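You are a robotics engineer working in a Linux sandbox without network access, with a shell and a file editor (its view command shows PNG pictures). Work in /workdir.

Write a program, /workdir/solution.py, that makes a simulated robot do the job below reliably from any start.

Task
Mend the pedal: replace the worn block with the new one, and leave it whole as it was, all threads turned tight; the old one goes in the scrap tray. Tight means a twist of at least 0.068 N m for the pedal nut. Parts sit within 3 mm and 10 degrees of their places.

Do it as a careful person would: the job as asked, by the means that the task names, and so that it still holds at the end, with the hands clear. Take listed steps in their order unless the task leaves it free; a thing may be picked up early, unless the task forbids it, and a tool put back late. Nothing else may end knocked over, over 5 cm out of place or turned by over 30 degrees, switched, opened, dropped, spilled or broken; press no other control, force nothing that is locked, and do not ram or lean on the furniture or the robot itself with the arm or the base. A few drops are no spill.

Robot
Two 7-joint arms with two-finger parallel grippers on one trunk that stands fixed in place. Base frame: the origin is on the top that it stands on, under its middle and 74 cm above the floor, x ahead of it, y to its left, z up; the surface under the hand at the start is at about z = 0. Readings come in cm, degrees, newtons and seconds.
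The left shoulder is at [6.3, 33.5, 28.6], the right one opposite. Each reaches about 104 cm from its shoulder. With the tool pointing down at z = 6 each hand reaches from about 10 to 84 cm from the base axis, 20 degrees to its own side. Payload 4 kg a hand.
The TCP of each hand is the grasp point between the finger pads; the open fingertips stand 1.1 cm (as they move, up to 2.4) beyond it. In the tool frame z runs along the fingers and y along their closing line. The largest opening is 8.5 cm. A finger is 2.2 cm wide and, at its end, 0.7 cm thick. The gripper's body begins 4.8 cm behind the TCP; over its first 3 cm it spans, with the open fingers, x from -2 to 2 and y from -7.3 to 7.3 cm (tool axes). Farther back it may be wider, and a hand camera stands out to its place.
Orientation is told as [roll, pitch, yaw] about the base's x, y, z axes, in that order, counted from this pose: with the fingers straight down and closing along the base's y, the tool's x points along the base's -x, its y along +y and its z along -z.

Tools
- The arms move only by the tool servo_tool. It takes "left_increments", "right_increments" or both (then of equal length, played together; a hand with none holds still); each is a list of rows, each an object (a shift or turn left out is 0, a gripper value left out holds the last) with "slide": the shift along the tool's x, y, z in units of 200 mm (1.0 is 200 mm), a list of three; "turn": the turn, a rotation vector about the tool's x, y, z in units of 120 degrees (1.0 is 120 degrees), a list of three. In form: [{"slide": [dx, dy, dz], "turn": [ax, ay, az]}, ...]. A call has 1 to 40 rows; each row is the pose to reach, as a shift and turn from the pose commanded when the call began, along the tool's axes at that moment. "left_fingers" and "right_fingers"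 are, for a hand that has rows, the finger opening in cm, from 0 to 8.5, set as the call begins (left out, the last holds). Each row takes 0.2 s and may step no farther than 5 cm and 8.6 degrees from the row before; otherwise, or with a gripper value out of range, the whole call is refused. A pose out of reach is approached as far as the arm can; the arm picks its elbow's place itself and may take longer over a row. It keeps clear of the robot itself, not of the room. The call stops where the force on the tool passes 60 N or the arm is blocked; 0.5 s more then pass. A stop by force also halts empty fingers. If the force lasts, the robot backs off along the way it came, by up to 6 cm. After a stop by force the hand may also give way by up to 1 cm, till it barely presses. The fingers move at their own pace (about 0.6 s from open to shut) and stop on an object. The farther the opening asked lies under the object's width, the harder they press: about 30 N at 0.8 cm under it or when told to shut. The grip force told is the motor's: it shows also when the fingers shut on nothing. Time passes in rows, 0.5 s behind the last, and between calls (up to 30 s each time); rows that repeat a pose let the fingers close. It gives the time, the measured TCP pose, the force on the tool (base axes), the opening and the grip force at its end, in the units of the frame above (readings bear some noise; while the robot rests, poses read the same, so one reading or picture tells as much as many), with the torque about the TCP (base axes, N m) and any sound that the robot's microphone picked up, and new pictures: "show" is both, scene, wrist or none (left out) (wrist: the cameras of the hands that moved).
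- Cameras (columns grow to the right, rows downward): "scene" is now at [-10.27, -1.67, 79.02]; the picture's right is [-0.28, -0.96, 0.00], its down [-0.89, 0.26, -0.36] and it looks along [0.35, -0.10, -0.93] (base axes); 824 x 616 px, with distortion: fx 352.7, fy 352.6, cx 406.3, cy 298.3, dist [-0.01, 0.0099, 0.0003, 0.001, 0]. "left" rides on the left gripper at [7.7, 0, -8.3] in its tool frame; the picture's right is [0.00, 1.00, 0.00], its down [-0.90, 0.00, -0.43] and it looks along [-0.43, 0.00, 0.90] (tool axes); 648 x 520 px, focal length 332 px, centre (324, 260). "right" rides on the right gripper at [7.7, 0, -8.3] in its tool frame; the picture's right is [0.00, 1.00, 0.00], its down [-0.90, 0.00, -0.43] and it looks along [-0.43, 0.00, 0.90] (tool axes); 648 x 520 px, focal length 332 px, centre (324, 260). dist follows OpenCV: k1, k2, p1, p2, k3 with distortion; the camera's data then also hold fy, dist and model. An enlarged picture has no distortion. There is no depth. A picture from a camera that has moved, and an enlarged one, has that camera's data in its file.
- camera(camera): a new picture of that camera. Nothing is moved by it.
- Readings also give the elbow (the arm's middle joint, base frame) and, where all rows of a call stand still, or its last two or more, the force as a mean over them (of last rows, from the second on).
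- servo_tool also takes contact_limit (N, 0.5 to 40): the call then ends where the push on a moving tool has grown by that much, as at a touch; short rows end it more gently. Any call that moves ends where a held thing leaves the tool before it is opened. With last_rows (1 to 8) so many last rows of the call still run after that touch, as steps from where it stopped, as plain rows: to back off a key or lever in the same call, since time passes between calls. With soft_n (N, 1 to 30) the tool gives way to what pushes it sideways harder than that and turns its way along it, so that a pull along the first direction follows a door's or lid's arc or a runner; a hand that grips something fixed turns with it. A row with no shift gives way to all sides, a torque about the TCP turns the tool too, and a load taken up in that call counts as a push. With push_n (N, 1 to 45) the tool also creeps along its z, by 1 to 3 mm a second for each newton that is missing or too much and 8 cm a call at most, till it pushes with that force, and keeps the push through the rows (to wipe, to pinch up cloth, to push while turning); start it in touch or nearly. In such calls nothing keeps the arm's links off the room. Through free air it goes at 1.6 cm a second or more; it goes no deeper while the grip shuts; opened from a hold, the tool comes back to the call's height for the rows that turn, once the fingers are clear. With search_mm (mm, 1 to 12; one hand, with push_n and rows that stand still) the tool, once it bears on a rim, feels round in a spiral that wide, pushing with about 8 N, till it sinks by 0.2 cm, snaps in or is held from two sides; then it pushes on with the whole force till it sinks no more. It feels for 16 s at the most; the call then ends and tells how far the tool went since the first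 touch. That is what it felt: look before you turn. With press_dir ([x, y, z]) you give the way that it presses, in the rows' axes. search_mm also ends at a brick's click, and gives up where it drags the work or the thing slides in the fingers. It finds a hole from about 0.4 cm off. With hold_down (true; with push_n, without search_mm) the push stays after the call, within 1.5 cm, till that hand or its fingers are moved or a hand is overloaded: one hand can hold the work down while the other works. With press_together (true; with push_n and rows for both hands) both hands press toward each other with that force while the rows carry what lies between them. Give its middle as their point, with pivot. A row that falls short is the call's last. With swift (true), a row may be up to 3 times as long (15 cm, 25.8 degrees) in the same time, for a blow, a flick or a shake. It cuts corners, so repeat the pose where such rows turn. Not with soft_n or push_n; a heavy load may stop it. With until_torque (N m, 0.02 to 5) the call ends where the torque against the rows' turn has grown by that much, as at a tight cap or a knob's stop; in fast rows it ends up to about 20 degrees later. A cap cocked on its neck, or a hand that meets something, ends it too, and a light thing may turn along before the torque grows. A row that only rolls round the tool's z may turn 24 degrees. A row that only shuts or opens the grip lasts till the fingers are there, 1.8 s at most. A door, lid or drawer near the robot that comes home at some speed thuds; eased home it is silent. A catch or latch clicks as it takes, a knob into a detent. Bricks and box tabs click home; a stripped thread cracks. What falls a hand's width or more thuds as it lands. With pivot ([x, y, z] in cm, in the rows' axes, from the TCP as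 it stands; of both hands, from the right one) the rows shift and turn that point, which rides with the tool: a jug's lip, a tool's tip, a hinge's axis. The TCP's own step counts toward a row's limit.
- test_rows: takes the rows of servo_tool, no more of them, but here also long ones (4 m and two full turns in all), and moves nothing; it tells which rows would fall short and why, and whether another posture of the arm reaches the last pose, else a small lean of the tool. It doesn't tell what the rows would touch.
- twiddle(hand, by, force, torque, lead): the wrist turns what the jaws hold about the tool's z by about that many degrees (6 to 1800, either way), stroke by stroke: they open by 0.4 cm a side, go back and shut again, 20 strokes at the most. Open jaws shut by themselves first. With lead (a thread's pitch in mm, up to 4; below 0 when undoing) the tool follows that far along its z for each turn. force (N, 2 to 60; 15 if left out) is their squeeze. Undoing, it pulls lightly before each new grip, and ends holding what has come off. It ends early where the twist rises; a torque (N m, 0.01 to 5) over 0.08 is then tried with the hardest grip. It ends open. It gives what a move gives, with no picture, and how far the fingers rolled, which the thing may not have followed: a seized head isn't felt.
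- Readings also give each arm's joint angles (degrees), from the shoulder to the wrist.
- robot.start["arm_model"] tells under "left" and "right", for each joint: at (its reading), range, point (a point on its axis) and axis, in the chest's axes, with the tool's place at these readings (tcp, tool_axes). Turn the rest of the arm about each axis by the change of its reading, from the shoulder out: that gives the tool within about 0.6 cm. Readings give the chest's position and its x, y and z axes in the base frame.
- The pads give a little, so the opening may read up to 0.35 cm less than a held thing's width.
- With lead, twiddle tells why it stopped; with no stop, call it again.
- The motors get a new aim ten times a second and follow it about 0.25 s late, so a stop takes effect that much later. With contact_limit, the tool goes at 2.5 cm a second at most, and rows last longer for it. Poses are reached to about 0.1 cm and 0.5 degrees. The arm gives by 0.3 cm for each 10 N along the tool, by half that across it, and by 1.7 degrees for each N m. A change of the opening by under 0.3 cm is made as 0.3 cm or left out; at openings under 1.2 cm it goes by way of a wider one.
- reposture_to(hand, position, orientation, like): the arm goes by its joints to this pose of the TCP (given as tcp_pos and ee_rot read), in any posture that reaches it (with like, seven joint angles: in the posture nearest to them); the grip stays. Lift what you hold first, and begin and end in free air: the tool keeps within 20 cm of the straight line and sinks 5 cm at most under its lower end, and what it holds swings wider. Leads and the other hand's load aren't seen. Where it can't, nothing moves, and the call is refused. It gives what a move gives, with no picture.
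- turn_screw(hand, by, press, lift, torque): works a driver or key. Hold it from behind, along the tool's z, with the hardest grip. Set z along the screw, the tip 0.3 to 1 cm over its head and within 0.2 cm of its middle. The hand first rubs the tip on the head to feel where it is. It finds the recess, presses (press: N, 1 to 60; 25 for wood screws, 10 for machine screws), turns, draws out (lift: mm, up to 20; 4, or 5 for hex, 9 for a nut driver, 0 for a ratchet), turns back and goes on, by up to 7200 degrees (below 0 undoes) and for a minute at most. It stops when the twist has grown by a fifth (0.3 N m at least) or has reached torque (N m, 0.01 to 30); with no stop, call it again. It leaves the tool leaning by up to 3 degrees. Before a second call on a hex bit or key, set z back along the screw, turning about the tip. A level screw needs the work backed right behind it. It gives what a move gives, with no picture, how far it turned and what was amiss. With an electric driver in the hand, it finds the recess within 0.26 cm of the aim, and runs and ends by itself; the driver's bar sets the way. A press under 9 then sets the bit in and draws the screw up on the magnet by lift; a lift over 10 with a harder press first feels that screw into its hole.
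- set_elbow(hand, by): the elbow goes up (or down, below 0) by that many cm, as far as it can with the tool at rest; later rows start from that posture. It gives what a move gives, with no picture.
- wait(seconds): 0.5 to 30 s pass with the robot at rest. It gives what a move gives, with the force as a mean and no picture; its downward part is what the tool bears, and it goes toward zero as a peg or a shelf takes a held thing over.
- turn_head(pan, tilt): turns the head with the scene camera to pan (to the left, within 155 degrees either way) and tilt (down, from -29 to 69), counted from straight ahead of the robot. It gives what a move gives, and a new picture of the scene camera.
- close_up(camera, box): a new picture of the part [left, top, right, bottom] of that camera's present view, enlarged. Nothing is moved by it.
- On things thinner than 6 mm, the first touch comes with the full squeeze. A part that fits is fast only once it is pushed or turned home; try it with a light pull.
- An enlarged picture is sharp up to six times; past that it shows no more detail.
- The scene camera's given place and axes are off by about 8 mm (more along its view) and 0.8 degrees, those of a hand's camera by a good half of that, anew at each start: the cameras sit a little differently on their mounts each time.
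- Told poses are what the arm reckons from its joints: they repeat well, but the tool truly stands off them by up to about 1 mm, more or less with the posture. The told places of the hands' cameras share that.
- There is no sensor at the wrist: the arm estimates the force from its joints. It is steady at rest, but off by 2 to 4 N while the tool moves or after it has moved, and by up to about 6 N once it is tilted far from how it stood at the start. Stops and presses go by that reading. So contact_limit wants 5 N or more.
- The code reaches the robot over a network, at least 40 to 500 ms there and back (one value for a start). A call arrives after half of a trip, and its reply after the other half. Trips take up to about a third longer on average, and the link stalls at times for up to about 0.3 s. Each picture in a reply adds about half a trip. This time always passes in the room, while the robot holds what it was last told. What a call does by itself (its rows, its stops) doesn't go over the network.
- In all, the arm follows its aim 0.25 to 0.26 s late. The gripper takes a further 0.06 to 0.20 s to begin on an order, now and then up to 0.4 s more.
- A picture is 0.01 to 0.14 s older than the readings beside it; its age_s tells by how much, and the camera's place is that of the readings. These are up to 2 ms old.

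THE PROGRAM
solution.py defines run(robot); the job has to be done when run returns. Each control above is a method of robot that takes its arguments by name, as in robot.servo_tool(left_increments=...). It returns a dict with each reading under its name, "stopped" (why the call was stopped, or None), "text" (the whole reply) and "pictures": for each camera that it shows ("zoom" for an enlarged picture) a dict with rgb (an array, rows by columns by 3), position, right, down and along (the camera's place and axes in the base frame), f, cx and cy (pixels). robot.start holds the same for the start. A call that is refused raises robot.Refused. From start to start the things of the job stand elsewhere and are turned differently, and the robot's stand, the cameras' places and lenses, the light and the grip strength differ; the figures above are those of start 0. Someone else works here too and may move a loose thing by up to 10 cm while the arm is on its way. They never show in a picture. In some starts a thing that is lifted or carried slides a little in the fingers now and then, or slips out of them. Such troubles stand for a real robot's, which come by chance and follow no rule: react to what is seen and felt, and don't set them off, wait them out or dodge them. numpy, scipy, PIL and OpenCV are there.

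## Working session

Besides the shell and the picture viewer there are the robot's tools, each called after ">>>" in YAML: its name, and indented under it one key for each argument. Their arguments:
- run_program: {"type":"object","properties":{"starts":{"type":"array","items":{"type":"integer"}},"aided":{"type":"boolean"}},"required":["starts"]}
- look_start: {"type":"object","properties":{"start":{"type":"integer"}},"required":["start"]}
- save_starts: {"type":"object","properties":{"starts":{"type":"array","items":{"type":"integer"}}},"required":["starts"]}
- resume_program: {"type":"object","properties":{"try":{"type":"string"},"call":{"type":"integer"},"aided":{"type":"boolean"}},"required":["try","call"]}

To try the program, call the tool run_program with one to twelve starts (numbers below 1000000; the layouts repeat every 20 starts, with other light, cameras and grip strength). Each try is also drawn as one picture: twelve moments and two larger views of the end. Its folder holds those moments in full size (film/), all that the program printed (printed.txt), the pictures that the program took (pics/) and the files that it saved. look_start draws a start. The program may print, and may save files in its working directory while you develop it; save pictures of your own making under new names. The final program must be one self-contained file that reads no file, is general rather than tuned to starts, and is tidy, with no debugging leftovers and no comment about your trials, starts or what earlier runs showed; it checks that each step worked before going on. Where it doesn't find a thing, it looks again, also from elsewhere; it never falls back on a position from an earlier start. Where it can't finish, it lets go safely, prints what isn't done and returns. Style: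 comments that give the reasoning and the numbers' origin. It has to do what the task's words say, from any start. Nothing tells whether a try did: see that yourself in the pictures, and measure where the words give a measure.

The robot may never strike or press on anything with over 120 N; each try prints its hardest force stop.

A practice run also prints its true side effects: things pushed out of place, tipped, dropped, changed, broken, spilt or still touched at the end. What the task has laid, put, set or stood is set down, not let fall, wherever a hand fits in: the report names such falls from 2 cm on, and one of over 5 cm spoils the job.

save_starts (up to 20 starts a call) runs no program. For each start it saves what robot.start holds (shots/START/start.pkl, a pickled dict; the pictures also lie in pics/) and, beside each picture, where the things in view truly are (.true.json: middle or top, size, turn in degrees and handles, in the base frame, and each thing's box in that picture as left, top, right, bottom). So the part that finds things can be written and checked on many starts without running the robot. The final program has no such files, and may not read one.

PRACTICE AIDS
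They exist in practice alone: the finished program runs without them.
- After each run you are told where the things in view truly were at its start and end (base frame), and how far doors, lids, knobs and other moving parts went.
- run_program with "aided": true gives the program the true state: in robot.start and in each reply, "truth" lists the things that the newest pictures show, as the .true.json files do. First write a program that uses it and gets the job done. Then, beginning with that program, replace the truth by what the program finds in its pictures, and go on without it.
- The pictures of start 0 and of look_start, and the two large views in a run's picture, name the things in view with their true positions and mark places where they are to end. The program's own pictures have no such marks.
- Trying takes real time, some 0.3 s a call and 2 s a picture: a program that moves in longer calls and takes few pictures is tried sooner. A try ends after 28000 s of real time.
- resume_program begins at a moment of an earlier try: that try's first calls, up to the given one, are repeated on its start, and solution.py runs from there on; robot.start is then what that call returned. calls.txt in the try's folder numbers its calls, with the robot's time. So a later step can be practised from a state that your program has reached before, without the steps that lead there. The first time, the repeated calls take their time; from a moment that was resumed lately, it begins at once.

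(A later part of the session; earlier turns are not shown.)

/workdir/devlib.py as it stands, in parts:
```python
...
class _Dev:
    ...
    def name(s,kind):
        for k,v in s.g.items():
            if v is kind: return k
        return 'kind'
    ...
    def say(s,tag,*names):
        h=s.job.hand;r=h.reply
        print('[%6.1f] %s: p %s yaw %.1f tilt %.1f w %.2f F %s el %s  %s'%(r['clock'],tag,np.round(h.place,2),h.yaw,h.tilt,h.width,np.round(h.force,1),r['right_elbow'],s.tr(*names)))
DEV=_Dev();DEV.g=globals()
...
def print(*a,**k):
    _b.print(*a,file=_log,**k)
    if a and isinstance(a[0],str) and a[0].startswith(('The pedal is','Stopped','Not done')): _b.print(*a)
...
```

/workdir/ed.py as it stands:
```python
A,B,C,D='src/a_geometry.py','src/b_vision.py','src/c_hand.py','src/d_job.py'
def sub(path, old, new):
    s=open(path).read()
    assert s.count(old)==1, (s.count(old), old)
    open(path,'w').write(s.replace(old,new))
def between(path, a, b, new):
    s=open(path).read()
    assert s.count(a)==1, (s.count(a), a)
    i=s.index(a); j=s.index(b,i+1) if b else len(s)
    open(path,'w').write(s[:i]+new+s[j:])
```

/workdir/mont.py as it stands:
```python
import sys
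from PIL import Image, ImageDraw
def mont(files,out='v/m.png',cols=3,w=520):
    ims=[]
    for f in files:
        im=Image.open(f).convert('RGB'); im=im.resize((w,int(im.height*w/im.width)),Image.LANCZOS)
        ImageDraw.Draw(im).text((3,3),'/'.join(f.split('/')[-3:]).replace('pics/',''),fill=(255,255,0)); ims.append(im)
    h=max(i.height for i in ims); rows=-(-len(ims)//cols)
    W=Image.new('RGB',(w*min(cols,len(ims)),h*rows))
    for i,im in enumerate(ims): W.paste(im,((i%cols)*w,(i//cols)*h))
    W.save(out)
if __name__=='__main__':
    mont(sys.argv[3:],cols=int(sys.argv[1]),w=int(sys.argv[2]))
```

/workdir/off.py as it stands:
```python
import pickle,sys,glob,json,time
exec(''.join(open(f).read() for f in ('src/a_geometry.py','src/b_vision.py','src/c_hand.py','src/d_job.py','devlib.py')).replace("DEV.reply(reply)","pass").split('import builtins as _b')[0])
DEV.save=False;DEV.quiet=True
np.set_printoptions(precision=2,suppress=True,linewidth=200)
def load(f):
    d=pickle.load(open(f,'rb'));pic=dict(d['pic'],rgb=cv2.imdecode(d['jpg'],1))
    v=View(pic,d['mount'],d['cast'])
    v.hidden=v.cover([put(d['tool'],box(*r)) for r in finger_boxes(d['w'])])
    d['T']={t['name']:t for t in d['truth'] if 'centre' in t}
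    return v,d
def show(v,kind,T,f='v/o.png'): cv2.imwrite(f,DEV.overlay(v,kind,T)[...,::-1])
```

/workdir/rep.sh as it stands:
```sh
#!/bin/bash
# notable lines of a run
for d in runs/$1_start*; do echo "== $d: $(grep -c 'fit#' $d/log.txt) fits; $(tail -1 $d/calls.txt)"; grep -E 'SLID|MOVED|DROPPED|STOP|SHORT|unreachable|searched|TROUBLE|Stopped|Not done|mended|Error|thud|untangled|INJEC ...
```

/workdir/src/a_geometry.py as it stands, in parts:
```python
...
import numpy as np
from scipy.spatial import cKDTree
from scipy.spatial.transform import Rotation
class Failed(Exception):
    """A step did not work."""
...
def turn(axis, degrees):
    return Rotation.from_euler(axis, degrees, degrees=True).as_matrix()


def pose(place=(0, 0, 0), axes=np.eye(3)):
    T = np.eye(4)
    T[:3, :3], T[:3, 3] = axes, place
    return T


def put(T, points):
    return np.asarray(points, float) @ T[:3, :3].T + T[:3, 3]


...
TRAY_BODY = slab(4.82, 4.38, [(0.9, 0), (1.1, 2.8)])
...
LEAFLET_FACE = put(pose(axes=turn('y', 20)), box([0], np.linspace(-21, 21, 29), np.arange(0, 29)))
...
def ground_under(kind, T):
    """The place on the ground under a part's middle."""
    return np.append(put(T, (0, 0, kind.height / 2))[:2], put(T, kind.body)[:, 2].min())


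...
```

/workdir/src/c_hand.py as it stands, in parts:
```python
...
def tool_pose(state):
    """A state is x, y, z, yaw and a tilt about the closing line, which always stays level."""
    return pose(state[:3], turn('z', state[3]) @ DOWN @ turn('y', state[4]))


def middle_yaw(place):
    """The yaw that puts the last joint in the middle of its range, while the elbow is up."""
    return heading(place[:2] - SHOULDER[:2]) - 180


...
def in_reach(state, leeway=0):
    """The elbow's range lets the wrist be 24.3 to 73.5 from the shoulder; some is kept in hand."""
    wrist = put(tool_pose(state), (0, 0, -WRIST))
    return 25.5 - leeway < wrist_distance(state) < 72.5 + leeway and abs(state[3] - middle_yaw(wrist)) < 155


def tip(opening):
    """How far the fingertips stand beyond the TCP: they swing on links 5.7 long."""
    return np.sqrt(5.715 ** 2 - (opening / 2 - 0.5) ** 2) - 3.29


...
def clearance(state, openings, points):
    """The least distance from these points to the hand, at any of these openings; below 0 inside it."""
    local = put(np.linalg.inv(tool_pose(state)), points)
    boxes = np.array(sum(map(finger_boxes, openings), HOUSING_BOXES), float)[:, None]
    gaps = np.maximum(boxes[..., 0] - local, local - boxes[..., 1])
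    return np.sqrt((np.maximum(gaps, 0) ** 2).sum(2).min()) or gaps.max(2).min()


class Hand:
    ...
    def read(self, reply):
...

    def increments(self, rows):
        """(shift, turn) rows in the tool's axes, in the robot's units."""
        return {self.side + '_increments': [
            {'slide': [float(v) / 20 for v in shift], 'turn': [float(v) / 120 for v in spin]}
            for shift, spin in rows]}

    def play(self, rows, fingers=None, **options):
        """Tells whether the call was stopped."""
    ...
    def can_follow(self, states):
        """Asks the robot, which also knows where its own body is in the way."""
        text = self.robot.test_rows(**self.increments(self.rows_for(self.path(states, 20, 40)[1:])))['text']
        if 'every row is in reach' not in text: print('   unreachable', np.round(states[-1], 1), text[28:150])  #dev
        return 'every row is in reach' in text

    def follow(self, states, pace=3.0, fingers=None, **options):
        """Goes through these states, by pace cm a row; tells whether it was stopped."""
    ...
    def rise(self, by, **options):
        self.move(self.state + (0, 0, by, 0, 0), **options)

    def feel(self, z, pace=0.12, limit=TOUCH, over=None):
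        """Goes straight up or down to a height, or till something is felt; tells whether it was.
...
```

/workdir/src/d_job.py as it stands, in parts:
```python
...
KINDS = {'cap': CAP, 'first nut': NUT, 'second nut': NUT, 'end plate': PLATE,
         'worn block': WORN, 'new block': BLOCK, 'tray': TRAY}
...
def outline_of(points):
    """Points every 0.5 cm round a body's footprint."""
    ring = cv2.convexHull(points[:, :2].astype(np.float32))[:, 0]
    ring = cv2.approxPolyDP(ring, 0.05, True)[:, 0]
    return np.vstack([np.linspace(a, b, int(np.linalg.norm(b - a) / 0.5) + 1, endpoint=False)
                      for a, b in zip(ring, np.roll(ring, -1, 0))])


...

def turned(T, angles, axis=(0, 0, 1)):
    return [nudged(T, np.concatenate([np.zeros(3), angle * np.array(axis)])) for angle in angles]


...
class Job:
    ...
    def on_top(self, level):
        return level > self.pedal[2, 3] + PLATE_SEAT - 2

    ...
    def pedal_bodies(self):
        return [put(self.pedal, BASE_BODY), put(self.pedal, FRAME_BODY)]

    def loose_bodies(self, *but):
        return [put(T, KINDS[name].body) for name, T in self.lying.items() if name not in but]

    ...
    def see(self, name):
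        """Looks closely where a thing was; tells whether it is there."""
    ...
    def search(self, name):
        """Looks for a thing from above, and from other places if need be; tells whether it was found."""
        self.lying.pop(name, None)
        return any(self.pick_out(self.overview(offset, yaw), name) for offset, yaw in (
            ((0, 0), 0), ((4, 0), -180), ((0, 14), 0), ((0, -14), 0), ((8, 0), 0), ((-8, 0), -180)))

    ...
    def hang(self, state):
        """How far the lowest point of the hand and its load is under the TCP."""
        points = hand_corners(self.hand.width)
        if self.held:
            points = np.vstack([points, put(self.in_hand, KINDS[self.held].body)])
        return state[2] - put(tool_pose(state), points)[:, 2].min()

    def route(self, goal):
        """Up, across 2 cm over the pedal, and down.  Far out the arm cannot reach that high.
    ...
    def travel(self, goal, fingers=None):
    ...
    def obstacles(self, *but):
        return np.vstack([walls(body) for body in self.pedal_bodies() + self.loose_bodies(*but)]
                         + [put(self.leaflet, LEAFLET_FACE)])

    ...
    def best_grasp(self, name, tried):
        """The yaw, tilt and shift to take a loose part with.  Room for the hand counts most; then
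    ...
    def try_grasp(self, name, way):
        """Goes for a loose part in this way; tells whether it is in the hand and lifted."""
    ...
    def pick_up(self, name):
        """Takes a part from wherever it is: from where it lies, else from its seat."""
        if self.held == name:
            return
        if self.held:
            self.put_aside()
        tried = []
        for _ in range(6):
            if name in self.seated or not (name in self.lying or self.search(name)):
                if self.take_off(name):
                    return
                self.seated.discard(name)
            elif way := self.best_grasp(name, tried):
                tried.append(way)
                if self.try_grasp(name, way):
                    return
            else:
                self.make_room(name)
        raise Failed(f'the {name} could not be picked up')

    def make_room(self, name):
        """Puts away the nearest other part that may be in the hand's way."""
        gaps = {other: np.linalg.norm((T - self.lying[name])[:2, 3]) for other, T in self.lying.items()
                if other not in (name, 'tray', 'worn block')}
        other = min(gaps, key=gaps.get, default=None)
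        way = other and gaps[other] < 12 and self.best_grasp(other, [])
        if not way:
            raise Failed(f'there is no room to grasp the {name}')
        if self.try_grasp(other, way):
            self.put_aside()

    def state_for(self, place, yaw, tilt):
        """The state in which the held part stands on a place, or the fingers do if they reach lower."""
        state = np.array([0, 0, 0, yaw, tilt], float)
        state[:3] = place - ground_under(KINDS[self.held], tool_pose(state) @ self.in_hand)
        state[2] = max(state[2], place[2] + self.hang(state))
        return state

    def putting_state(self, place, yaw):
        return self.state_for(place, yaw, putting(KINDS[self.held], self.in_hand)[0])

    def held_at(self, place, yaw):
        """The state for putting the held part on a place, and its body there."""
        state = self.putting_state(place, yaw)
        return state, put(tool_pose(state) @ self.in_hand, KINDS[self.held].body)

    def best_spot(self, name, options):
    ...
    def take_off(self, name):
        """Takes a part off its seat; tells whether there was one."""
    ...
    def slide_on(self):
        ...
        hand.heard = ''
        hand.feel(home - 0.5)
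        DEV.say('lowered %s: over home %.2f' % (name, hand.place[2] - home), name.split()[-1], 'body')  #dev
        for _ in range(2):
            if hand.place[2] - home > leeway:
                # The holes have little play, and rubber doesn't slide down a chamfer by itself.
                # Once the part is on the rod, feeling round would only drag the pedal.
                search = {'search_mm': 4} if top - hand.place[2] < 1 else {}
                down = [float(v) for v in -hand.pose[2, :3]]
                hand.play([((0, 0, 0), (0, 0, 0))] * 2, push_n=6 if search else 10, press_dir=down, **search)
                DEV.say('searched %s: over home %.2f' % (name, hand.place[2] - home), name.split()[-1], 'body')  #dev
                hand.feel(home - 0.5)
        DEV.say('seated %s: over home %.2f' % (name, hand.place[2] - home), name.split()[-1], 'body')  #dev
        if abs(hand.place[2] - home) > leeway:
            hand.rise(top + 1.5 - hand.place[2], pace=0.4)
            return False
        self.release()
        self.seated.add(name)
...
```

>>> run_program:
  starts: [10,12,15,19]
  aided: true

```text
start 10: the program ran to its end; ended at 519 s after 228 calls; force stops 0; side effects: none; picture: runs/036_start10/film.png
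truly, at the start (base frame, cm): rubber block middle [23.5, 11.3, 9.4], turned -90.0 degrees; new block middle [29.2, 19.1, 4.7], turned -31.0 degrees; end plate middle [23.5, 8.0, 13.3], turned -90.0 degrees; pedal nut middle [23.5, 11.3, 14.0], turned -90.0 degrees; pedal nut middle [23.5, 4.7, 14.0], turned -90.0 degrees; pedal cap middle [23.5, 8.0, 14.2], turned -90.0 degrees; worn block middle [23.5, 4.7, 9.4], turned -90.0 degrees; ped scrap top [23.0, -8.5, 1.3], turned -90.0 degrees; pedal leaflet middle [47.5, 1.2, 13.3], turned -88.0 degrees; scrap tray middle [23.0, -8.5, 2.3], turned -90.0 degrees; pedal body middle [23.5, 8.0, 7.5], turned -90.0 degrees; pedal board middle [23.0, 8.0, 0.8], turned -90.0 degrees
truly, at the end (base frame, cm): rubber block middle [23.4, 11.3, 9.4], turned -90.0 degrees; new block middle [29.2, 19.1, 4.7], turned -31.0 degrees; end plate middle [16.7, 6.5, 1.0], turned -86.0 degrees; pedal nut middle [17.0, 19.1, 1.4], turned -150.0 degrees; pedal nut middle [31.8, -20.9, 0.6], turned 150.0 degrees; pedal cap middle [24.1, 28.0, 1.6], turned -89.0 degrees; worn block middle [23.4, 4.7, 9.4], turned -90.0 degrees; ped scrap top [23.0, -8.5, 1.3], turned -90.0 degrees; pedal body middle [23.4, 8.0, 7.5], turned -90.0 degrees; pedal board middle [23.0, 8.0, 0.7], turned -90.0 degrees; scrap tray middle [23.0, -8.5, 2.3], turned -90.0 degrees; pedal leaflet middle [47.5, 1.2, 13.3], turned -88.0 degrees
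Stopped there is no room to grasp the end plate

start 12: the program ran to its end; ended at 593 s after 384 calls; force stops 0; side effects: none; picture: runs/036_start12/film.png
truly, at the start (base frame, cm): rubber block middle [28.5, 16.3, 9.4], turned -90.0 degrees; new block middle [27.1, 20.8, 4.7], turned -97.0 degrees; end plate middle [28.5, 13.0, 13.3], turned -90.0 degrees; pedal nut middle [28.5, 16.3, 14.0], turned -90.0 degrees; pedal nut middle [28.5, 9.7, 14.0], turned -90.0 degrees; pedal cap middle [28.5, 13.0, 14.2], turned -90.0 degrees; worn block middle [28.5, 9.7, 9.4], turned -90.0 degrees; ped scrap top [28.0, -3.5, 1.3], turned -90.0 degrees; pedal leaflet middle [55.0, 5.1, 13.3], turned -81.0 degrees; scrap tray middle [28.0, -3.5, 2.3], turned -90.0 degrees; pedal body middle [28.5, 13.0, 7.5], turned -90.0 degrees; pedal board middle [28.0, 13.0, 0.8], turned -90.0 degrees
truly, at the end (base frame, cm): rubber block middle [28.4, 16.3, 9.4], turned -90.0 degrees; new block middle [27.1, 20.8, 4.7], turned -97.0 degrees; end plate middle [24.3, 24.1, 1.1], turned -90.0 degrees; pedal nut middle [28.0, -14.1, 0.6], turned 0.0 degrees; pedal nut middle [34.0, 25.0, 1.5], turned -89.0 degrees; pedal cap middle [30.9, 31.0, 1.6], turned -120.0 degrees; worn block middle [28.4, 9.7, 9.4], turned -90.0 degrees; ped scrap top [28.0, -3.5, 1.3], turned -90.0 degrees; pedal body middle [28.4, 13.0, 7.5], turned -90.0 degrees; pedal board middle [28.0, 13.0, 0.8], turned -90.0 degrees; scrap tray middle [28.0, -3.5, 2.3], turned -90.0 degrees; pedal leaflet middle [55.0, 5.1, 13.3], turned -81.0 degrees
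Stopped the end plate could not be picked up

start 15: the program crashed; ended at 605 s after 281 calls; force stops 0; side effects: none; picture: runs/036_start15/film.png
truly, at the start (base frame, cm): rubber block middle [28.5, 6.3, 9.4], turned -90.0 degrees; new block middle [34.6, 21.9, 4.7], turned 76.0 degrees; end plate middle [28.5, 3.0, 13.3], turned -90.0 degrees; pedal nut middle [28.5, 6.3, 14.0], turned -90.0 degrees; pedal nut middle [28.5, -0.3, 14.0], turned -90.0 degrees; pedal cap middle [28.5, 3.0, 14.2], turned -90.0 degrees; worn block middle [28.5, -0.3, 9.4], turned -90.0 degrees; ped scrap top [28.0, -13.5, 1.3], turned -90.0 degrees; pedal leaflet middle [51.8, 8.1, 13.3], turned -89.0 degrees; scrap tray middle [28.0, -13.5, 2.3], turned -90.0 degrees; pedal body middle [28.5, 3.0, 7.5], turned -90.0 degrees; pedal board middle [28.0, 3.0, 0.8], turned -90.0 degrees
truly, at the end (base frame, cm): rubber block middle [28.5, 6.2, 9.4], turned -90.0 degrees; new block middle [34.6, 21.9, 4.7], turned 76.0 degrees; end plate middle [28.1, 4.0, 14.3], turned 95.0 degrees; pedal nut middle [25.1, 29.0, 0.6], turned 0.0 degrees; pedal nut middle [34.0, 14.0, 1.5], turned 60.0 degrees; pedal cap middle [23.0, 23.1, 1.6], turned -90.0 degrees; worn block middle [28.5, -0.4, 9.4], turned -90.0 degrees; ped scrap top [28.0, -13.5, 1.3], turned -90.0 degrees; pedal leaflet middle [51.8, 8.1, 13.3], turned -89.0 degrees; pedal body middle [28.5, 2.9, 7.5], turned -90.0 degrees; pedal board middle [28.0, 3.0, 0.8], turned -90.0 degrees; scrap tray middle [28.0, -13.5, 2.3], turned -90.0 degrees
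Traceback (most recent call last):
  File "solution.py", line 1742, in run
    job.persist(regain, name)
    ~~~~~~~~~~~^^^^^^^^^^^^^^
  File "solution.py", line 1522, in persist
    if step(name):
       ~~~~^^^^^^
  File "solution.py", line 1720, in regain
    if not job.held: job.pick_up(name)
                     ~~~~~~~~~~~^^^^^^
  File "solution.py", line 1203, in pick_up
    elif way := self.best_grasp(name, tried):
                ~~~~~~~~~~~~~~~^^^^^^^^^^^^^
  File "solution.py", line 1093, in best_grasp
    room = clearance(state, (opening_for(kind), kind.width), points)
  File "solution.py", line 449, in clearance
    return np.sqrt((np.maximum(gaps, 0) ** 2).sum(2).min()) or gaps.max(2).min()
                   ~~~~~~~~~~~~~~~~~~~~~~~~~~~~~~~~~~~~~^^
ValueError: zero-size array to reduction operation minimum which has no identity

start 19: the program ran to its end; ended at 411 s after 183 calls; force stops 0; side effects: none; picture: runs/036_start19/film.png
truly, at the start (base frame, cm): rubber block middle [28.5, 11.3, 9.4], turned -90.0 degrees; new block middle [29.9, 16.7, 4.7], turned -134.0 degrees; end plate middle [28.5, 8.0, 13.3], turned -90.0 degrees; pedal nut middle [28.5, 11.3, 14.0], turned -90.0 degrees; pedal nut middle [28.5, 4.7, 14.0], turned -90.0 degrees; pedal cap middle [28.5, 8.0, 14.2], turned -90.0 degrees; worn block middle [28.5, 4.7, 9.4], turned -90.0 degrees; ped scrap top [28.0, -8.5, 1.3], turned -90.0 degrees; pedal leaflet middle [49.4, 9.8, 13.3], turned -89.0 degrees; scrap tray middle [28.0, -8.5, 2.3], turned -90.0 degrees; pedal body middle [28.5, 8.0, 7.5], turned -90.0 degrees; pedal board middle [28.0, 8.0, 0.8], turned -90.0 degrees
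truly, at the end (base frame, cm): rubber block middle [28.5, 11.3, 9.4], turned -91.0 degrees; new block middle [29.9, 16.7, 4.7], turned -134.0 degrees; end plate middle [21.8, 14.3, 1.1], turned -106.0 degrees; pedal nut middle [31.0, -19.0, 0.6], turned 0.0 degrees; pedal nut middle [20.9, 18.0, 1.5], turned -30.0 degrees; pedal cap middle [32.9, 27.1, 1.6], turned -60.0 degrees; worn block middle [28.5, 4.7, 9.4], turned -90.0 degrees; ped scrap top [28.0, -8.5, 1.3], turned -90.0 degrees; pedal leaflet middle [49.4, 9.8, 13.3], turned -89.0 degrees; pedal body middle [28.5, 8.0, 7.5], turned -90.0 degrees; pedal board middle [28.0, 8.0, 0.8], turned -90.0 degrees; scrap tray middle [28.0, -8.5, 2.3], turned -90.0 degrees
Stopped there is no room to grasp the end plate
```

```bash
cd /workdir && ./rep.sh 036 170 24
```

```text
== runs/036_start10: 60 fits; 228 518.9 s camera
[ 419.6] REGAINED end plate end plate foot~[ 0.04 -0.02  1.73] t0 (hand tilt 0): p [23.41  8.06 17.48] yaw -90.0 tilt 0.0 w 3.40 F [-1.3  1.4 -0.6] el [19.71, -18.1, 65.4
   HEARD ['heard: thud']
INJECT 0 end plate share 1.00 from [ 17.   21.   12.9 -60.    0. ] -> end plate [17.0, 21.0, 1.1] y-60 t0 | pedal [23.4  8.1]
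[ 452.6] REGAINED end plate end plate foot~[-0.16  0.    2.3 ] t0 (hand tilt 0): p [17.02 21.04  5.45] yaw -60.3 tilt 0.0 w 3.40 F [-1.7  1.8 -3. ] el [21.01, -4.0, 55.1]
INJECT 1 end plate share 0.15 from [ 22.8   8.3  18.7 -85.6   0. ] -> end plate [16.7, 6.5, 1.1] y-86 t180 | pedal [23.4  8.1]
   TROUBLE make_room <- pick_up <- regain <- persist <run_path>.Failed: there is no room to grasp the end plate
   TROUBLE make_room <- pick_up <- regain <- persist <run_path>.Failed: there is no room to grasp the end plate
   TROUBLE make_room <- pick_up <- regain <- persist <run_path>.Failed: there is no room to grasp the end plate
   TROUBLE make_room <- pick_up <- regain <- persist <- run <run_path>.Failed: there is no room to grasp the end plate
Stopped there is no room to grasp the end plate
== runs/036_start12: 83 fits; 384 593.1 s camera
[ 374.8] REGAINED end plate end plate foot~[-0.01 -0.    1.76] t0 (hand tilt 0): p [28.4  13.01 17.51] yaw -89.9 tilt 0.1 w 3.40 F [-0.6  0.7 -1.2] el [23.59, -14.9, 62.2
   HEARD ['heard: thud']
INJECT 0 end plate share 0.70 from [ 24.3  24.1  18.7 -90.    0. ] -> end plate [24.3, 24.1, 1.1] y-90 t0 | pedal [28.4 13. ]
   TROUBLE pick_up <- regain <- persist <run_path>.Failed: the end plate could not be picked up
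   TROUBLE pick_up <- regain <- persist <run_path>.Failed: the end plate could not be picked up
   TROUBLE pick_up <- regain <- persist <run_path>.Failed: the end plate could not be picked up
   TROUBLE pick_up <- regain <- persist <- run <run_path>.Failed: the end plate could not be picked up
Stopped the end plate could not be picked up
== runs/036_start15: 83 fits; 281 604.7 s close_up
[ 432.2] REGAINED end plate end plate foot~[0.   0.   1.85] t1 (hand tilt -0): p [28.49  2.9  17.5 ] yaw -89.9 tilt -0.1 w 3.40 F [ 0.8 -1.6  0. ] el [20.99, -21.88, 66.3
INJECT 0 end plate share 0.40 from [ 27.2   6.6  18.7 -78.    0. ] -> end plate [20.4, 14.7, 1.1] y152 t0 | pedal [28.5  2.9]
[ 465.4] REGAINED end plate end plate foot~[ 0.13 -0.01  2.28] t0 (hand tilt 0): p [20.52 14.65  5.43] yaw -27.9 tilt 0.0 w 3.40 F [ 0.5 -1.4 -0.3] el [25.39, -8.7, 56.92
   HEARD ['heard: thud']
INJECT 1 end plate share 1.00 from [ 22.8  13.   11.6 -60.    0. ] -> end plate [22.7, 13.0, 1.1] y121 t0 | pedal [28.5  2.9]
   FALSE STOP at 3.41, on to 5.78
[ 503.1] REGAINED end plate end plate foot~[ 0.05 -0.02  2.33] t0 (hand tilt 0): p [22.74 13.17  5.78] yaw -59.4 tilt 0.0 w 3.40 F [ 0.8 -1.5 -0.4] el [24.2, -9.49, 58.42
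INJECT 2 end plate share 1.00 from [ 21.2  15.7  12.3 -60.    0. ] -> end plate [21.2, 15.7, 1.1] y120 t0 | pedal [28.5  2.9]
   FALSE STOP at 4.89, on to 5.79
[ 540.0] REGAINED end plate end plate foot~[-0.01 -0.05  2.44] t0 (hand tilt -0): p [21.23 15.83  5.79] yaw -60.0 tilt -0.1 w 3.40 F [-1.  -3.2  0.8] el [23.11, -7.71, 57
   HEARD ['heard: thud']
INJECT 3 end plate share 1.00 from [ 24.   13.6  15.3 -60.    0. ] -> end plate [23.9, 13.6, 1.1] y121 t0 | pedal [28.5  2.9]
[ 575.1] REGAINED end plate end plate foot~[ 0.02 -0.06  2.3 ] t0 (hand tilt 0): p [23.96 13.5   5.45] yaw -59.3 tilt 0.3 w 3.40 F [ 0.9 -2.   1.2] el [24.7, -9.48, 58.09
INJECT 4 end plate share 0.15 from [ 28.2   3.8  18.7 -85.5   0. ] -> end plate [28.1, 4.0, 14.3] y95 t1 | pedal [28.5  2.9]
== runs/036_start19: 50 fits; 183 411.2 s camera
[ 390.4] REGAINED end plate end plate foot~[-0.02  0.05  1.72] t1 (hand tilt -0): p [28.44  8.02 17.47] yaw -89.7 tilt -0.0 w 3.39 F [ 1.2 -0.5 -0.9] el [21.71, -18.11, 6
INJECT 0 end plate share 0.15 from [ 26.9  11.7  18.6 -94.3   0. ] -> end plate [21.8, 14.3, 1.1] y-106 t0 | pedal [28.4  8. ]
   TROUBLE make_room <- pick_up <- regain <- persist <run_path>.Failed: there is no room to grasp the end plate
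   TROUBLE make_room <- pick_up <- regain <- persist <run_path>.Failed: there is no room to grasp the end plate
   TROUBLE make_room <- pick_up <- regain <- persist <run_path>.Failed: there is no room to grasp the end plate
   TROUBLE make_room <- pick_up <- regain <- persist <- run <run_path>.Failed: there is no room to grasp the end plate
Stopped there is no room to grasp the end plate
```

```bash
cd /workdir && awk '/INJECT 0/,0' runs/036_start12/log.txt | cut -c1-150 | head -40; awk '/INJECT 0/,0' runs/036_start19/log.txt | cut -c1-150 | head -12;  awk '/INJECT 4/,0' runs/036_start15/log.txt | cut -c1-150 | head -12; python3 mont.py 3 620 $(ls runs/036_start12/f*PLATE.jpg | sed -n '2p;3p;4p') $(ls runs/036_start19/f*PLATE.jpg | tail -1) $(ls runs/036_start10/f*PLATE.jpg | tail -1) $(ls runs/036_start15/f*PLATE.jpg | tail -1)
```

```text
INJECT 0 end plate share 0.70 from [ 24.3  24.1  18.7 -90.    0. ] -> end plate [24.3, 24.1, 1.1] y-90 t0 | pedal [28.4 13. ]
      fit#47 PLATE q 1.00 seen 0.88 at [24.24 24.11  0.93] yaw 90.0 tilt 0.6
      truth end plate [24.3, 24.1, 1.1] y-90 t0
   grasp end plate [ 24.2  24.8   2.7 -90.    0. ] -0.7 merit 2.2
      fit#48 PLATE q 0.92 seen 1.00 at [24.27 24.12  0.92] yaw 90.1 tilt 0.1
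      truth end plate [24.3, 24.1, 1.1] y-90 t0
      fit#49 PLATE q 0.88 seen 1.00 at [24.27 24.11  0.93] yaw 90.0 tilt 0.1
      truth end plate [24.3, 24.1, 1.1] y-90 t0
[ 396.7] touched ground, error 0.64: p [24.3  24.83  3.61] yaw -89.9 tilt 0.0 w 5.03 F [0.5 0.6 0.1] el [23.49, -1.98, 50.89]  
   grasp end plate [ 24.3  24.8   2.7 -90.    0. ] -0.7 merit 1.2
      fit#50 PLATE q 0.92 seen 1.00 at [24.28 24.09  0.92] yaw 90.1 tilt 0.2
      truth end plate [24.3, 24.1, 1.1] y-90 t0
      fit#51 PLATE q 0.88 seen 1.00 at [24.29 24.1   0.94] yaw 90.1 tilt 0.2
      truth end plate [24.3, 24.1, 1.1] y-90 t0
[ 407.2] touched ground, error 0.58: p [24.25 24.8   3.56] yaw -89.8 tilt -0.1 w 5.03 F [-1.5 -0.2 -0.8] el [23.3, -1.89, 50.99]  
   grasp end plate [ 24.3  24.8   2.7 -89.9   0. ] -0.7 merit 0.2
      fit#52 PLATE q 0.92 seen 1.00 at [24.28 24.13  0.93] yaw 90.1 tilt 0.1
      truth end plate [24.3, 24.1, 1.1] y-90 t0
      fit#53 PLATE q 0.88 seen 1.00 at [24.27 24.13  0.93] yaw 90.0 tilt 0.2
      truth end plate [24.3, 24.1, 1.1] y-90 t0
[ 417.8] touched ground, error 0.61: p [24.35 24.83  3.58] yaw -89.7 tilt 0.0 w 5.03 F [-0.4  0.7  0.7] el [23.2, -1.91, 51.12]  
   grasp end plate [ 24.3  24.8   2.7 -90.    0. ] -0.7 merit -0.8
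      fit#54 PLATE q 0.92 seen 1.00 at [24.26 24.12  0.92] yaw 90.1 tilt 0.1
      truth end plate [24.3, 24.1, 1.1] y-90 t0
      fit#55 PLATE q 0.90 seen 1.00 at [24.28 24.13  0.94] yaw 90.1 tilt 0.1
      truth end plate [24.3, 24.1, 1.1] y-90 t0
[ 428.1] touched ground, error 0.57: p [24.25 24.88  3.57] yaw -90.1 tilt -0.2 w 5.03 F [ 0.4 -0.5  0.9] el [22.91, -1.71, 51.1]  
   grasp end plate [ 24.3  24.8   2.7 -89.9   0. ] -0.7 merit -1.8
      fit#56 PLATE q 0.92 seen 1.00 at [24.27 24.12  0.94] yaw 90.0 tilt 0.3
      truth end plate [24.3, 24.1, 1.1] y-90 t0
      fit#57 PLATE q 0.90 seen 1.00 at [24.32 24.13  0.93] yaw 90.1 tilt 0.2
      truth end plate [24.3, 24.1, 1.1] y-90 t0
[ 438.5] touched ground, error 0.61: p [24.35 24.84  3.58] yaw -89.8 tilt 0.0 w 5.03 F [-0.7  1.  -0.7] el [23.09, -1.81, 51.11]  
   grasp end plate [ 24.3  24.8   2.7 -89.9   0. ] -0.7 merit -2.8
      fit#58 PLATE q 0.92 seen 1.00 at [24.3  24.13  0.92] yaw 90.0 tilt 0.2
      truth end plate [24.3, 24.1, 1.1] y-90 t0
      fit#59 PLATE q 0.89 seen 1.00 at [24.28 24.12  0.93] yaw 90.1 tilt 0.1
      truth end plate [24.3, 24.1, 1.1] y-90 t0
[ 449.2] touched ground, error 0.60: p [24.27 24.8   3.58] yaw -89.8 tilt 0.2 w 5.03 F [ 0.  -0.9  1. ] el [23.01, -1.91, 51.18]  
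   TROUBLE pick_up <- regain <- persist <run_path>.Failed: the end plate could not be picked up
INJECT 0 end plate share 0.15 from [ 26.9  11.7  18.6 -94.3   0. ] -> end plate [21.8, 14.3, 1.1] y-106 t0 | pedal [28.4  8. ]
      fit#50 PLATE q 0.96 seen 0.97 at [21.64 14.38  0.86] yaw 73.6 tilt 1.1
      truth end plate [21.8, 14.3, 1.1] y-106 t0
   TROUBLE make_room <- pick_up <- regain <- persist <run_path>.Failed: there is no room to grasp the end plate
   TROUBLE make_room <- pick_up <- regain <- persist <run_path>.Failed: there is no room to grasp the end plate
   TROUBLE make_room <- pick_up <- regain <- persist <run_path>.Failed: there is no room to grasp the end plate
   TROUBLE make_room <- pick_up <- regain <- persist <- run <run_path>.Failed: there is no room to grasp the end plate
Stopped there is no room to grasp the end plate
ain, name)
    ~~~~~~~~~~~^^^^^^^^^^^^^^
  File "solution.py", line 1522, in persist
    if step(name):
INJECT 4 end plate share 0.15 from [ 28.2   3.8  18.7 -85.5   0. ] -> end plate [28.1, 4.0, 14.3] y95 t1 | pedal [28.5  2.9]
      fit#65 PLATE q 0.28 seen 1.00 at [ 36.13 -15.8    0.92] yaw 98.1 tilt 1.3
      fit#66 PLATE q 0.32 seen 1.00 at [ 32.97 -17.54   4.96] yaw 119.2 tilt 60.3
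      truth end plate [28.1, 4.0, 14.3] y95 t1
      fit#67 PLATE q 0.88 seen 0.21 at [27.51  4.43  0.92] yaw 95.1 tilt 0.1
      fit#68 PLATE q 0.56 seen 0.20 at [27.62  3.9   2.43] yaw 96.3 tilt 22.1
      truth end plate [28.1, 4.0, 14.3] y95 t1
      fit#69 PLATE q 0.52 seen 0.19 at [27.71  3.79  3.72] yaw 97.2 tilt 0.1
      fit#70 PLATE q 0.55 seen 0.19 at [27.77  3.81  6.63] yaw 96.5 tilt 41.9
      truth end plate [28.1, 4.0, 14.3] y95 t1
      fit#71 PLATE q 0.16 seen 1.00 at [ 26.34 -18.89   0.92] yaw 0.1 tilt 1.0
      fit#72 PLATE q 0.35 seen 1.00 at [ 24.3  -17.77   4.93] yaw 95.2 tilt 60.4
```

View /workdir/v/m.png

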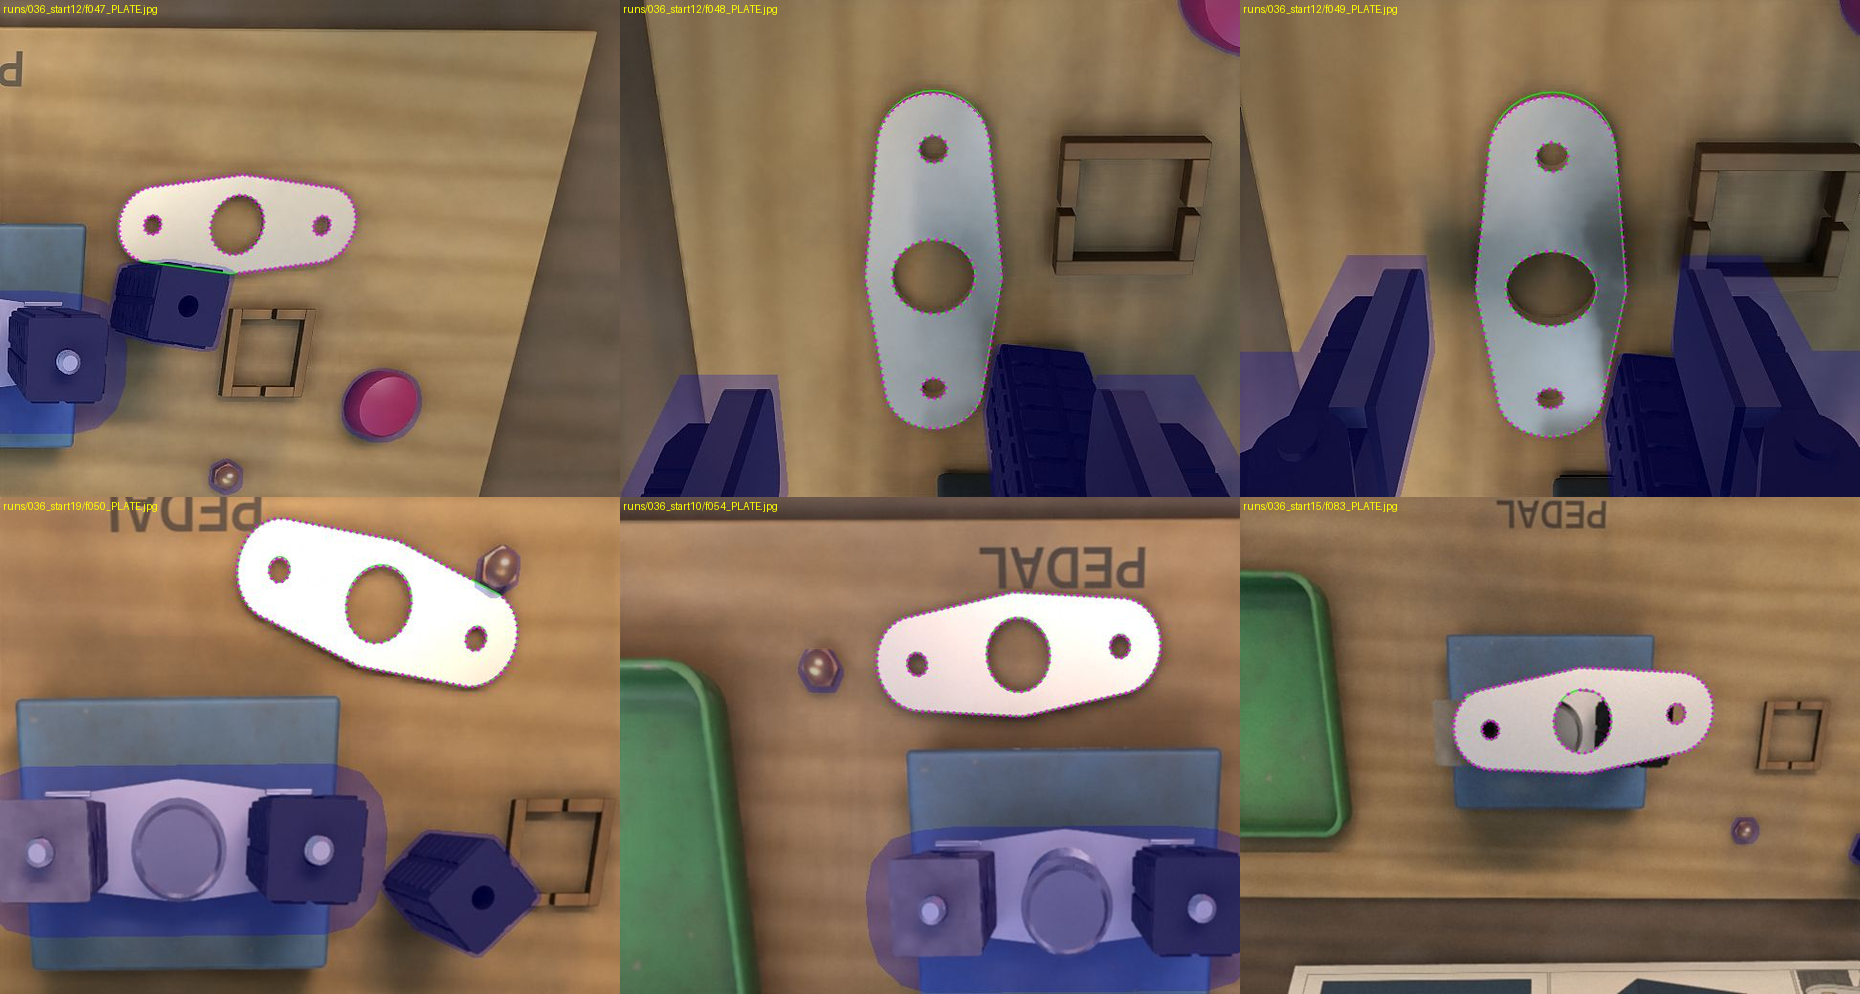

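```bash
cd /workdir && python3 - <<'E'
from ed import *
sub(C,".sum(2).min()) or gaps",".sum(2).min(initial=100)) or gaps")
sub(A,"from scipy.spatial import cKDTree","from scipy.spatial import ConvexHull, cKDTree")
sub(D,'''def turned(T, angles''','''def outside(body, points):
    """About how far points lie outside a body's footprint; below 0 inside it."""
    sides = ConvexHull(body[:, :2]).equations
    return (points[..., :2] @ sides[:, :2].T + sides[:, 2]).max(-1)


def turned(T, angles''')
between(D,'''        tried = []
        for _ in range(6):''','    def make_room(self, name):','''        tried = []
        for _ in range(8):
            if name in self.seated or not (name in self.lying or self.search(name)):
                if self.take_off(name):
                    return
                self.seated.discard(name)
                continue
            way = self.best_grasp(name, tried)
            if (not way or len(tried) > 1) and self.drag(name):
                tried = []
            elif way:
                tried.append(way)
                if self.try_grasp(name, way):
                    return
            else:
                self.make_room(name)
        raise Failed(f'the {name} could not be picked up')

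    def ways_out(self, name):
        """Shifts of a part along the ground, those first that take it farthest from everything else."""
        body = put(self.lying[name], KINDS[name].body)
        rim, tray = outline_of(body), put(self.lying['tray'], TRAY_BODY)
        others = self.pedal_bodies() + self.loose_bodies(name, 'tray') + [put(self.leaflet, LEAFLET_FACE)]
        others = [other for other in others if other[:, 2].max() > body[:, 2].min() + 0.2]
        marks = cKDTree(self.marks[outside(body, self.marks) > 0.5])

        def freedom(shift):
            points = rim + shift[:2]
            gaps = [outside(other, points).min() for other in others] + [4]
            gaps.append((outside(tray, points) * np.sign(outside(tray, rim.mean(0)))).min())
            return min(gaps) + 0.5 * min(marks.query(points)[0].min(), 2)

        shifts = [length * turn('z', angle)[:, 0] for length in (2.5, 5) for angle in range(0, 360, 20)]
        return sorted(shifts, key=lambda shift: -freedom(shift) - freedom(shift / 2))

    def drag(self, name):
        """Presses on a hemmed-in part with shut fingertips and pulls it toward the open, for rubber
        grips better than wood.  Tells whether there was room for that."""
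        hand, kind, T = self.hand, KINDS[name], self.lying[name]
        body, ground = put(T, kind.body), ground_under(kind, T)
        if self.on_top(ground[2]) or np.ptp(body[:, 2]) > 7:
            return False
        top = np.append(ground[:2], body[:, 2].max())
        points = self.obstacles(name)
        points = points[np.linalg.norm((points - ground)[:, :2], axis=1) < 25]
        for shift in self.ways_out(name)[:6]:
            options, shift = [], np.append(shift, (0, 0))
            for yaw, tilt in product(range(-330, 90, 15), (0, -15, 15, -30, 30)):
                state = np.array([0, 0, 0, yaw, tilt], float)
                state[:3] = top - put(tool_pose(state), (1.1 * np.sign(tilt), 0, tip(0)))
                room = min(clearance(state + share * shift, [0], points) for share in (0, 0.5, 1))
                if room > 0.1 and in_reach(state) and in_reach(state + shift):
                    options.append((min(room, 1.5) - abs(tilt) / 30 - abs(yaw - middle_yaw(state)) / 500, state))
            for _, state in sorted(options, key=itemgetter(0), reverse=True)[:3]:
                if hand.can_follow(self.route(state) + [state + shift]):
                    self.travel(state + (0, 0, 1.5, 0, 0), fingers=0)
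                    hand.feel(ground[2] + self.hang(state) - 0.5, over=state)
                    DEV.say('DRAG %s by %s' % (name, shift[:2].round(1)), name.split()[-1])  #dev
                    hand.follow([hand.state + shift], pace=0.4, push_n=6, press_dir=hand.down(), contact_limit=20)
                    hand.rise(top[2] + 4 + self.hang(state) - hand.place[2], pace=1)
                    self.lying[name] = pose(shift[:3]) @ T
                    self.see(name)
                    DEV.say('DRAGGED', name.split()[-1])  #dev
                    return True
        return False

''')
sub(D,'''                down = [float(v) for v in -hand.pose[2, :3]]
                hand.play([((0, 0, 0), (0, 0, 0))] * 2, push_n=6 if search else 10, press_dir=down, **search)''','''                hand.play([((0, 0, 0), (0, 0, 0))] * 2, push_n=6 if search else 10, press_dir=hand.down(), **search)''')
sub(C,'''    def increments(self, rows):''','''    def down(self):
        """Straight down, in the tool's axes."""
        return [float(v) for v in -self.pose[2, :3]]

    def increments(self, rows):''')
E
cat > /tmp/t.py <<'E'
exec(open('off.py').read())
for tilt in (-30,30):
    st=np.array([0,0,0,0,tilt],float)
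    print(tilt, put(tool_pose(st),[(-1.1,0,2.4),(1.1,0,2.4)]))
E
python3 /tmp/t.py; sed -i 's/untangled|INJECT/untangled|DRAG|INJECT/' rep.sh; grep -n 'INJECT' runs/036_start1[0259]/log.txt | cut -c1-120; for s in 10 12 19; do grep -n 'camera' runs/036_start$s/calls.txt | tail -22 | tr '\n' ';'; echo; done
```

```text
-30 [[ 2.15  0.   -1.53]
 [ 0.25  0.   -2.63]]
30 [[-0.25  0.   -2.63]
 [-2.15  0.   -1.53]]
runs/036_start10/log.txt:102:INJECT 0 end plate share 1.00 from [ 17.   21.   12.9 -60.    0. ] -> end plate [17.0, 21.0
runs/036_start10/log.txt:116:INJECT 1 end plate share 0.15 from [ 22.8   8.3  18.7 -85.6   0. ] -> end plate [16.7, 6.5,
runs/036_start12/log.txt:100:INJECT 0 end plate share 0.70 from [ 24.3  24.1  18.7 -90.    0. ] -> end plate [24.3, 24.1
runs/036_start15/log.txt:101:INJECT 0 end plate share 0.40 from [ 27.2   6.6  18.7 -78.    0. ] -> end plate [20.4, 14.7
runs/036_start15/log.txt:116:INJECT 1 end plate share 1.00 from [ 22.8  13.   11.6 -60.    0. ] -> end plate [22.7, 13.0
runs/036_start15/log.txt:131:INJECT 2 end plate share 1.00 from [ 21.2  15.7  12.3 -60.    0. ] -> end plate [21.2, 15.7
runs/036_start15/log.txt:147:INJECT 3 end plate share 1.00 from [ 24.   13.6  15.3 -60.    0. ] -> end plate [23.9, 13.6
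runs/036_start15/log.txt:161:INJECT 4 end plate share 0.15 from [ 28.2   3.8  18.7 -85.5   0. ] -> end plate [28.1, 4.0,
runs/036_start19/log.txt:101:INJECT 0 end plate share 0.15 from [ 26.9  11.7  18.6 -94.3   0. ] -> end plate [21.8, 14.3
3:3 6.2 s camera;24:24 43.0 s camera;26:26 45.1 s camera;48:48 83.2 s camera;109:109 256.2 s camera;162:162 406.0 s camera;177:177 428.5 s camera;180:180 433.6 s camera;199:199 461.8 s camera;201:201 465.7 s camera;228:228 518.9 s camera;
4:4 20.7 s camera;25:25 50.6 s camera;27:27 52.3 s camera;49:49 84.1 s camera;104:104 217.8 s camera;163:163 364.0 s camera;178:178 380.8 s camera;181:181 384.9 s camera;384:384 593.1 s camera;
4:4 22.8 s camera;25:25 55.2 s camera;27:27 57.1 s camera;49:49 89.7 s camera;103:103 229.7 s camera;160:160 378.6 s camera;175:175 396.6 s camera;178:178 401.4 s camera;183:183 411.2 s camera;
```

```bash
cd /workdir && sed -i 's/put(tool_pose(state), (1.1 \* np.sign(tilt), 0, tip(0)))/put(tool_pose(state), (-1.1 * np.sign(tilt), 0, tip(0)))/' src/d_job.py && python3 build.py dev /tmp/x.py
```

```text
built 1675 lines
```

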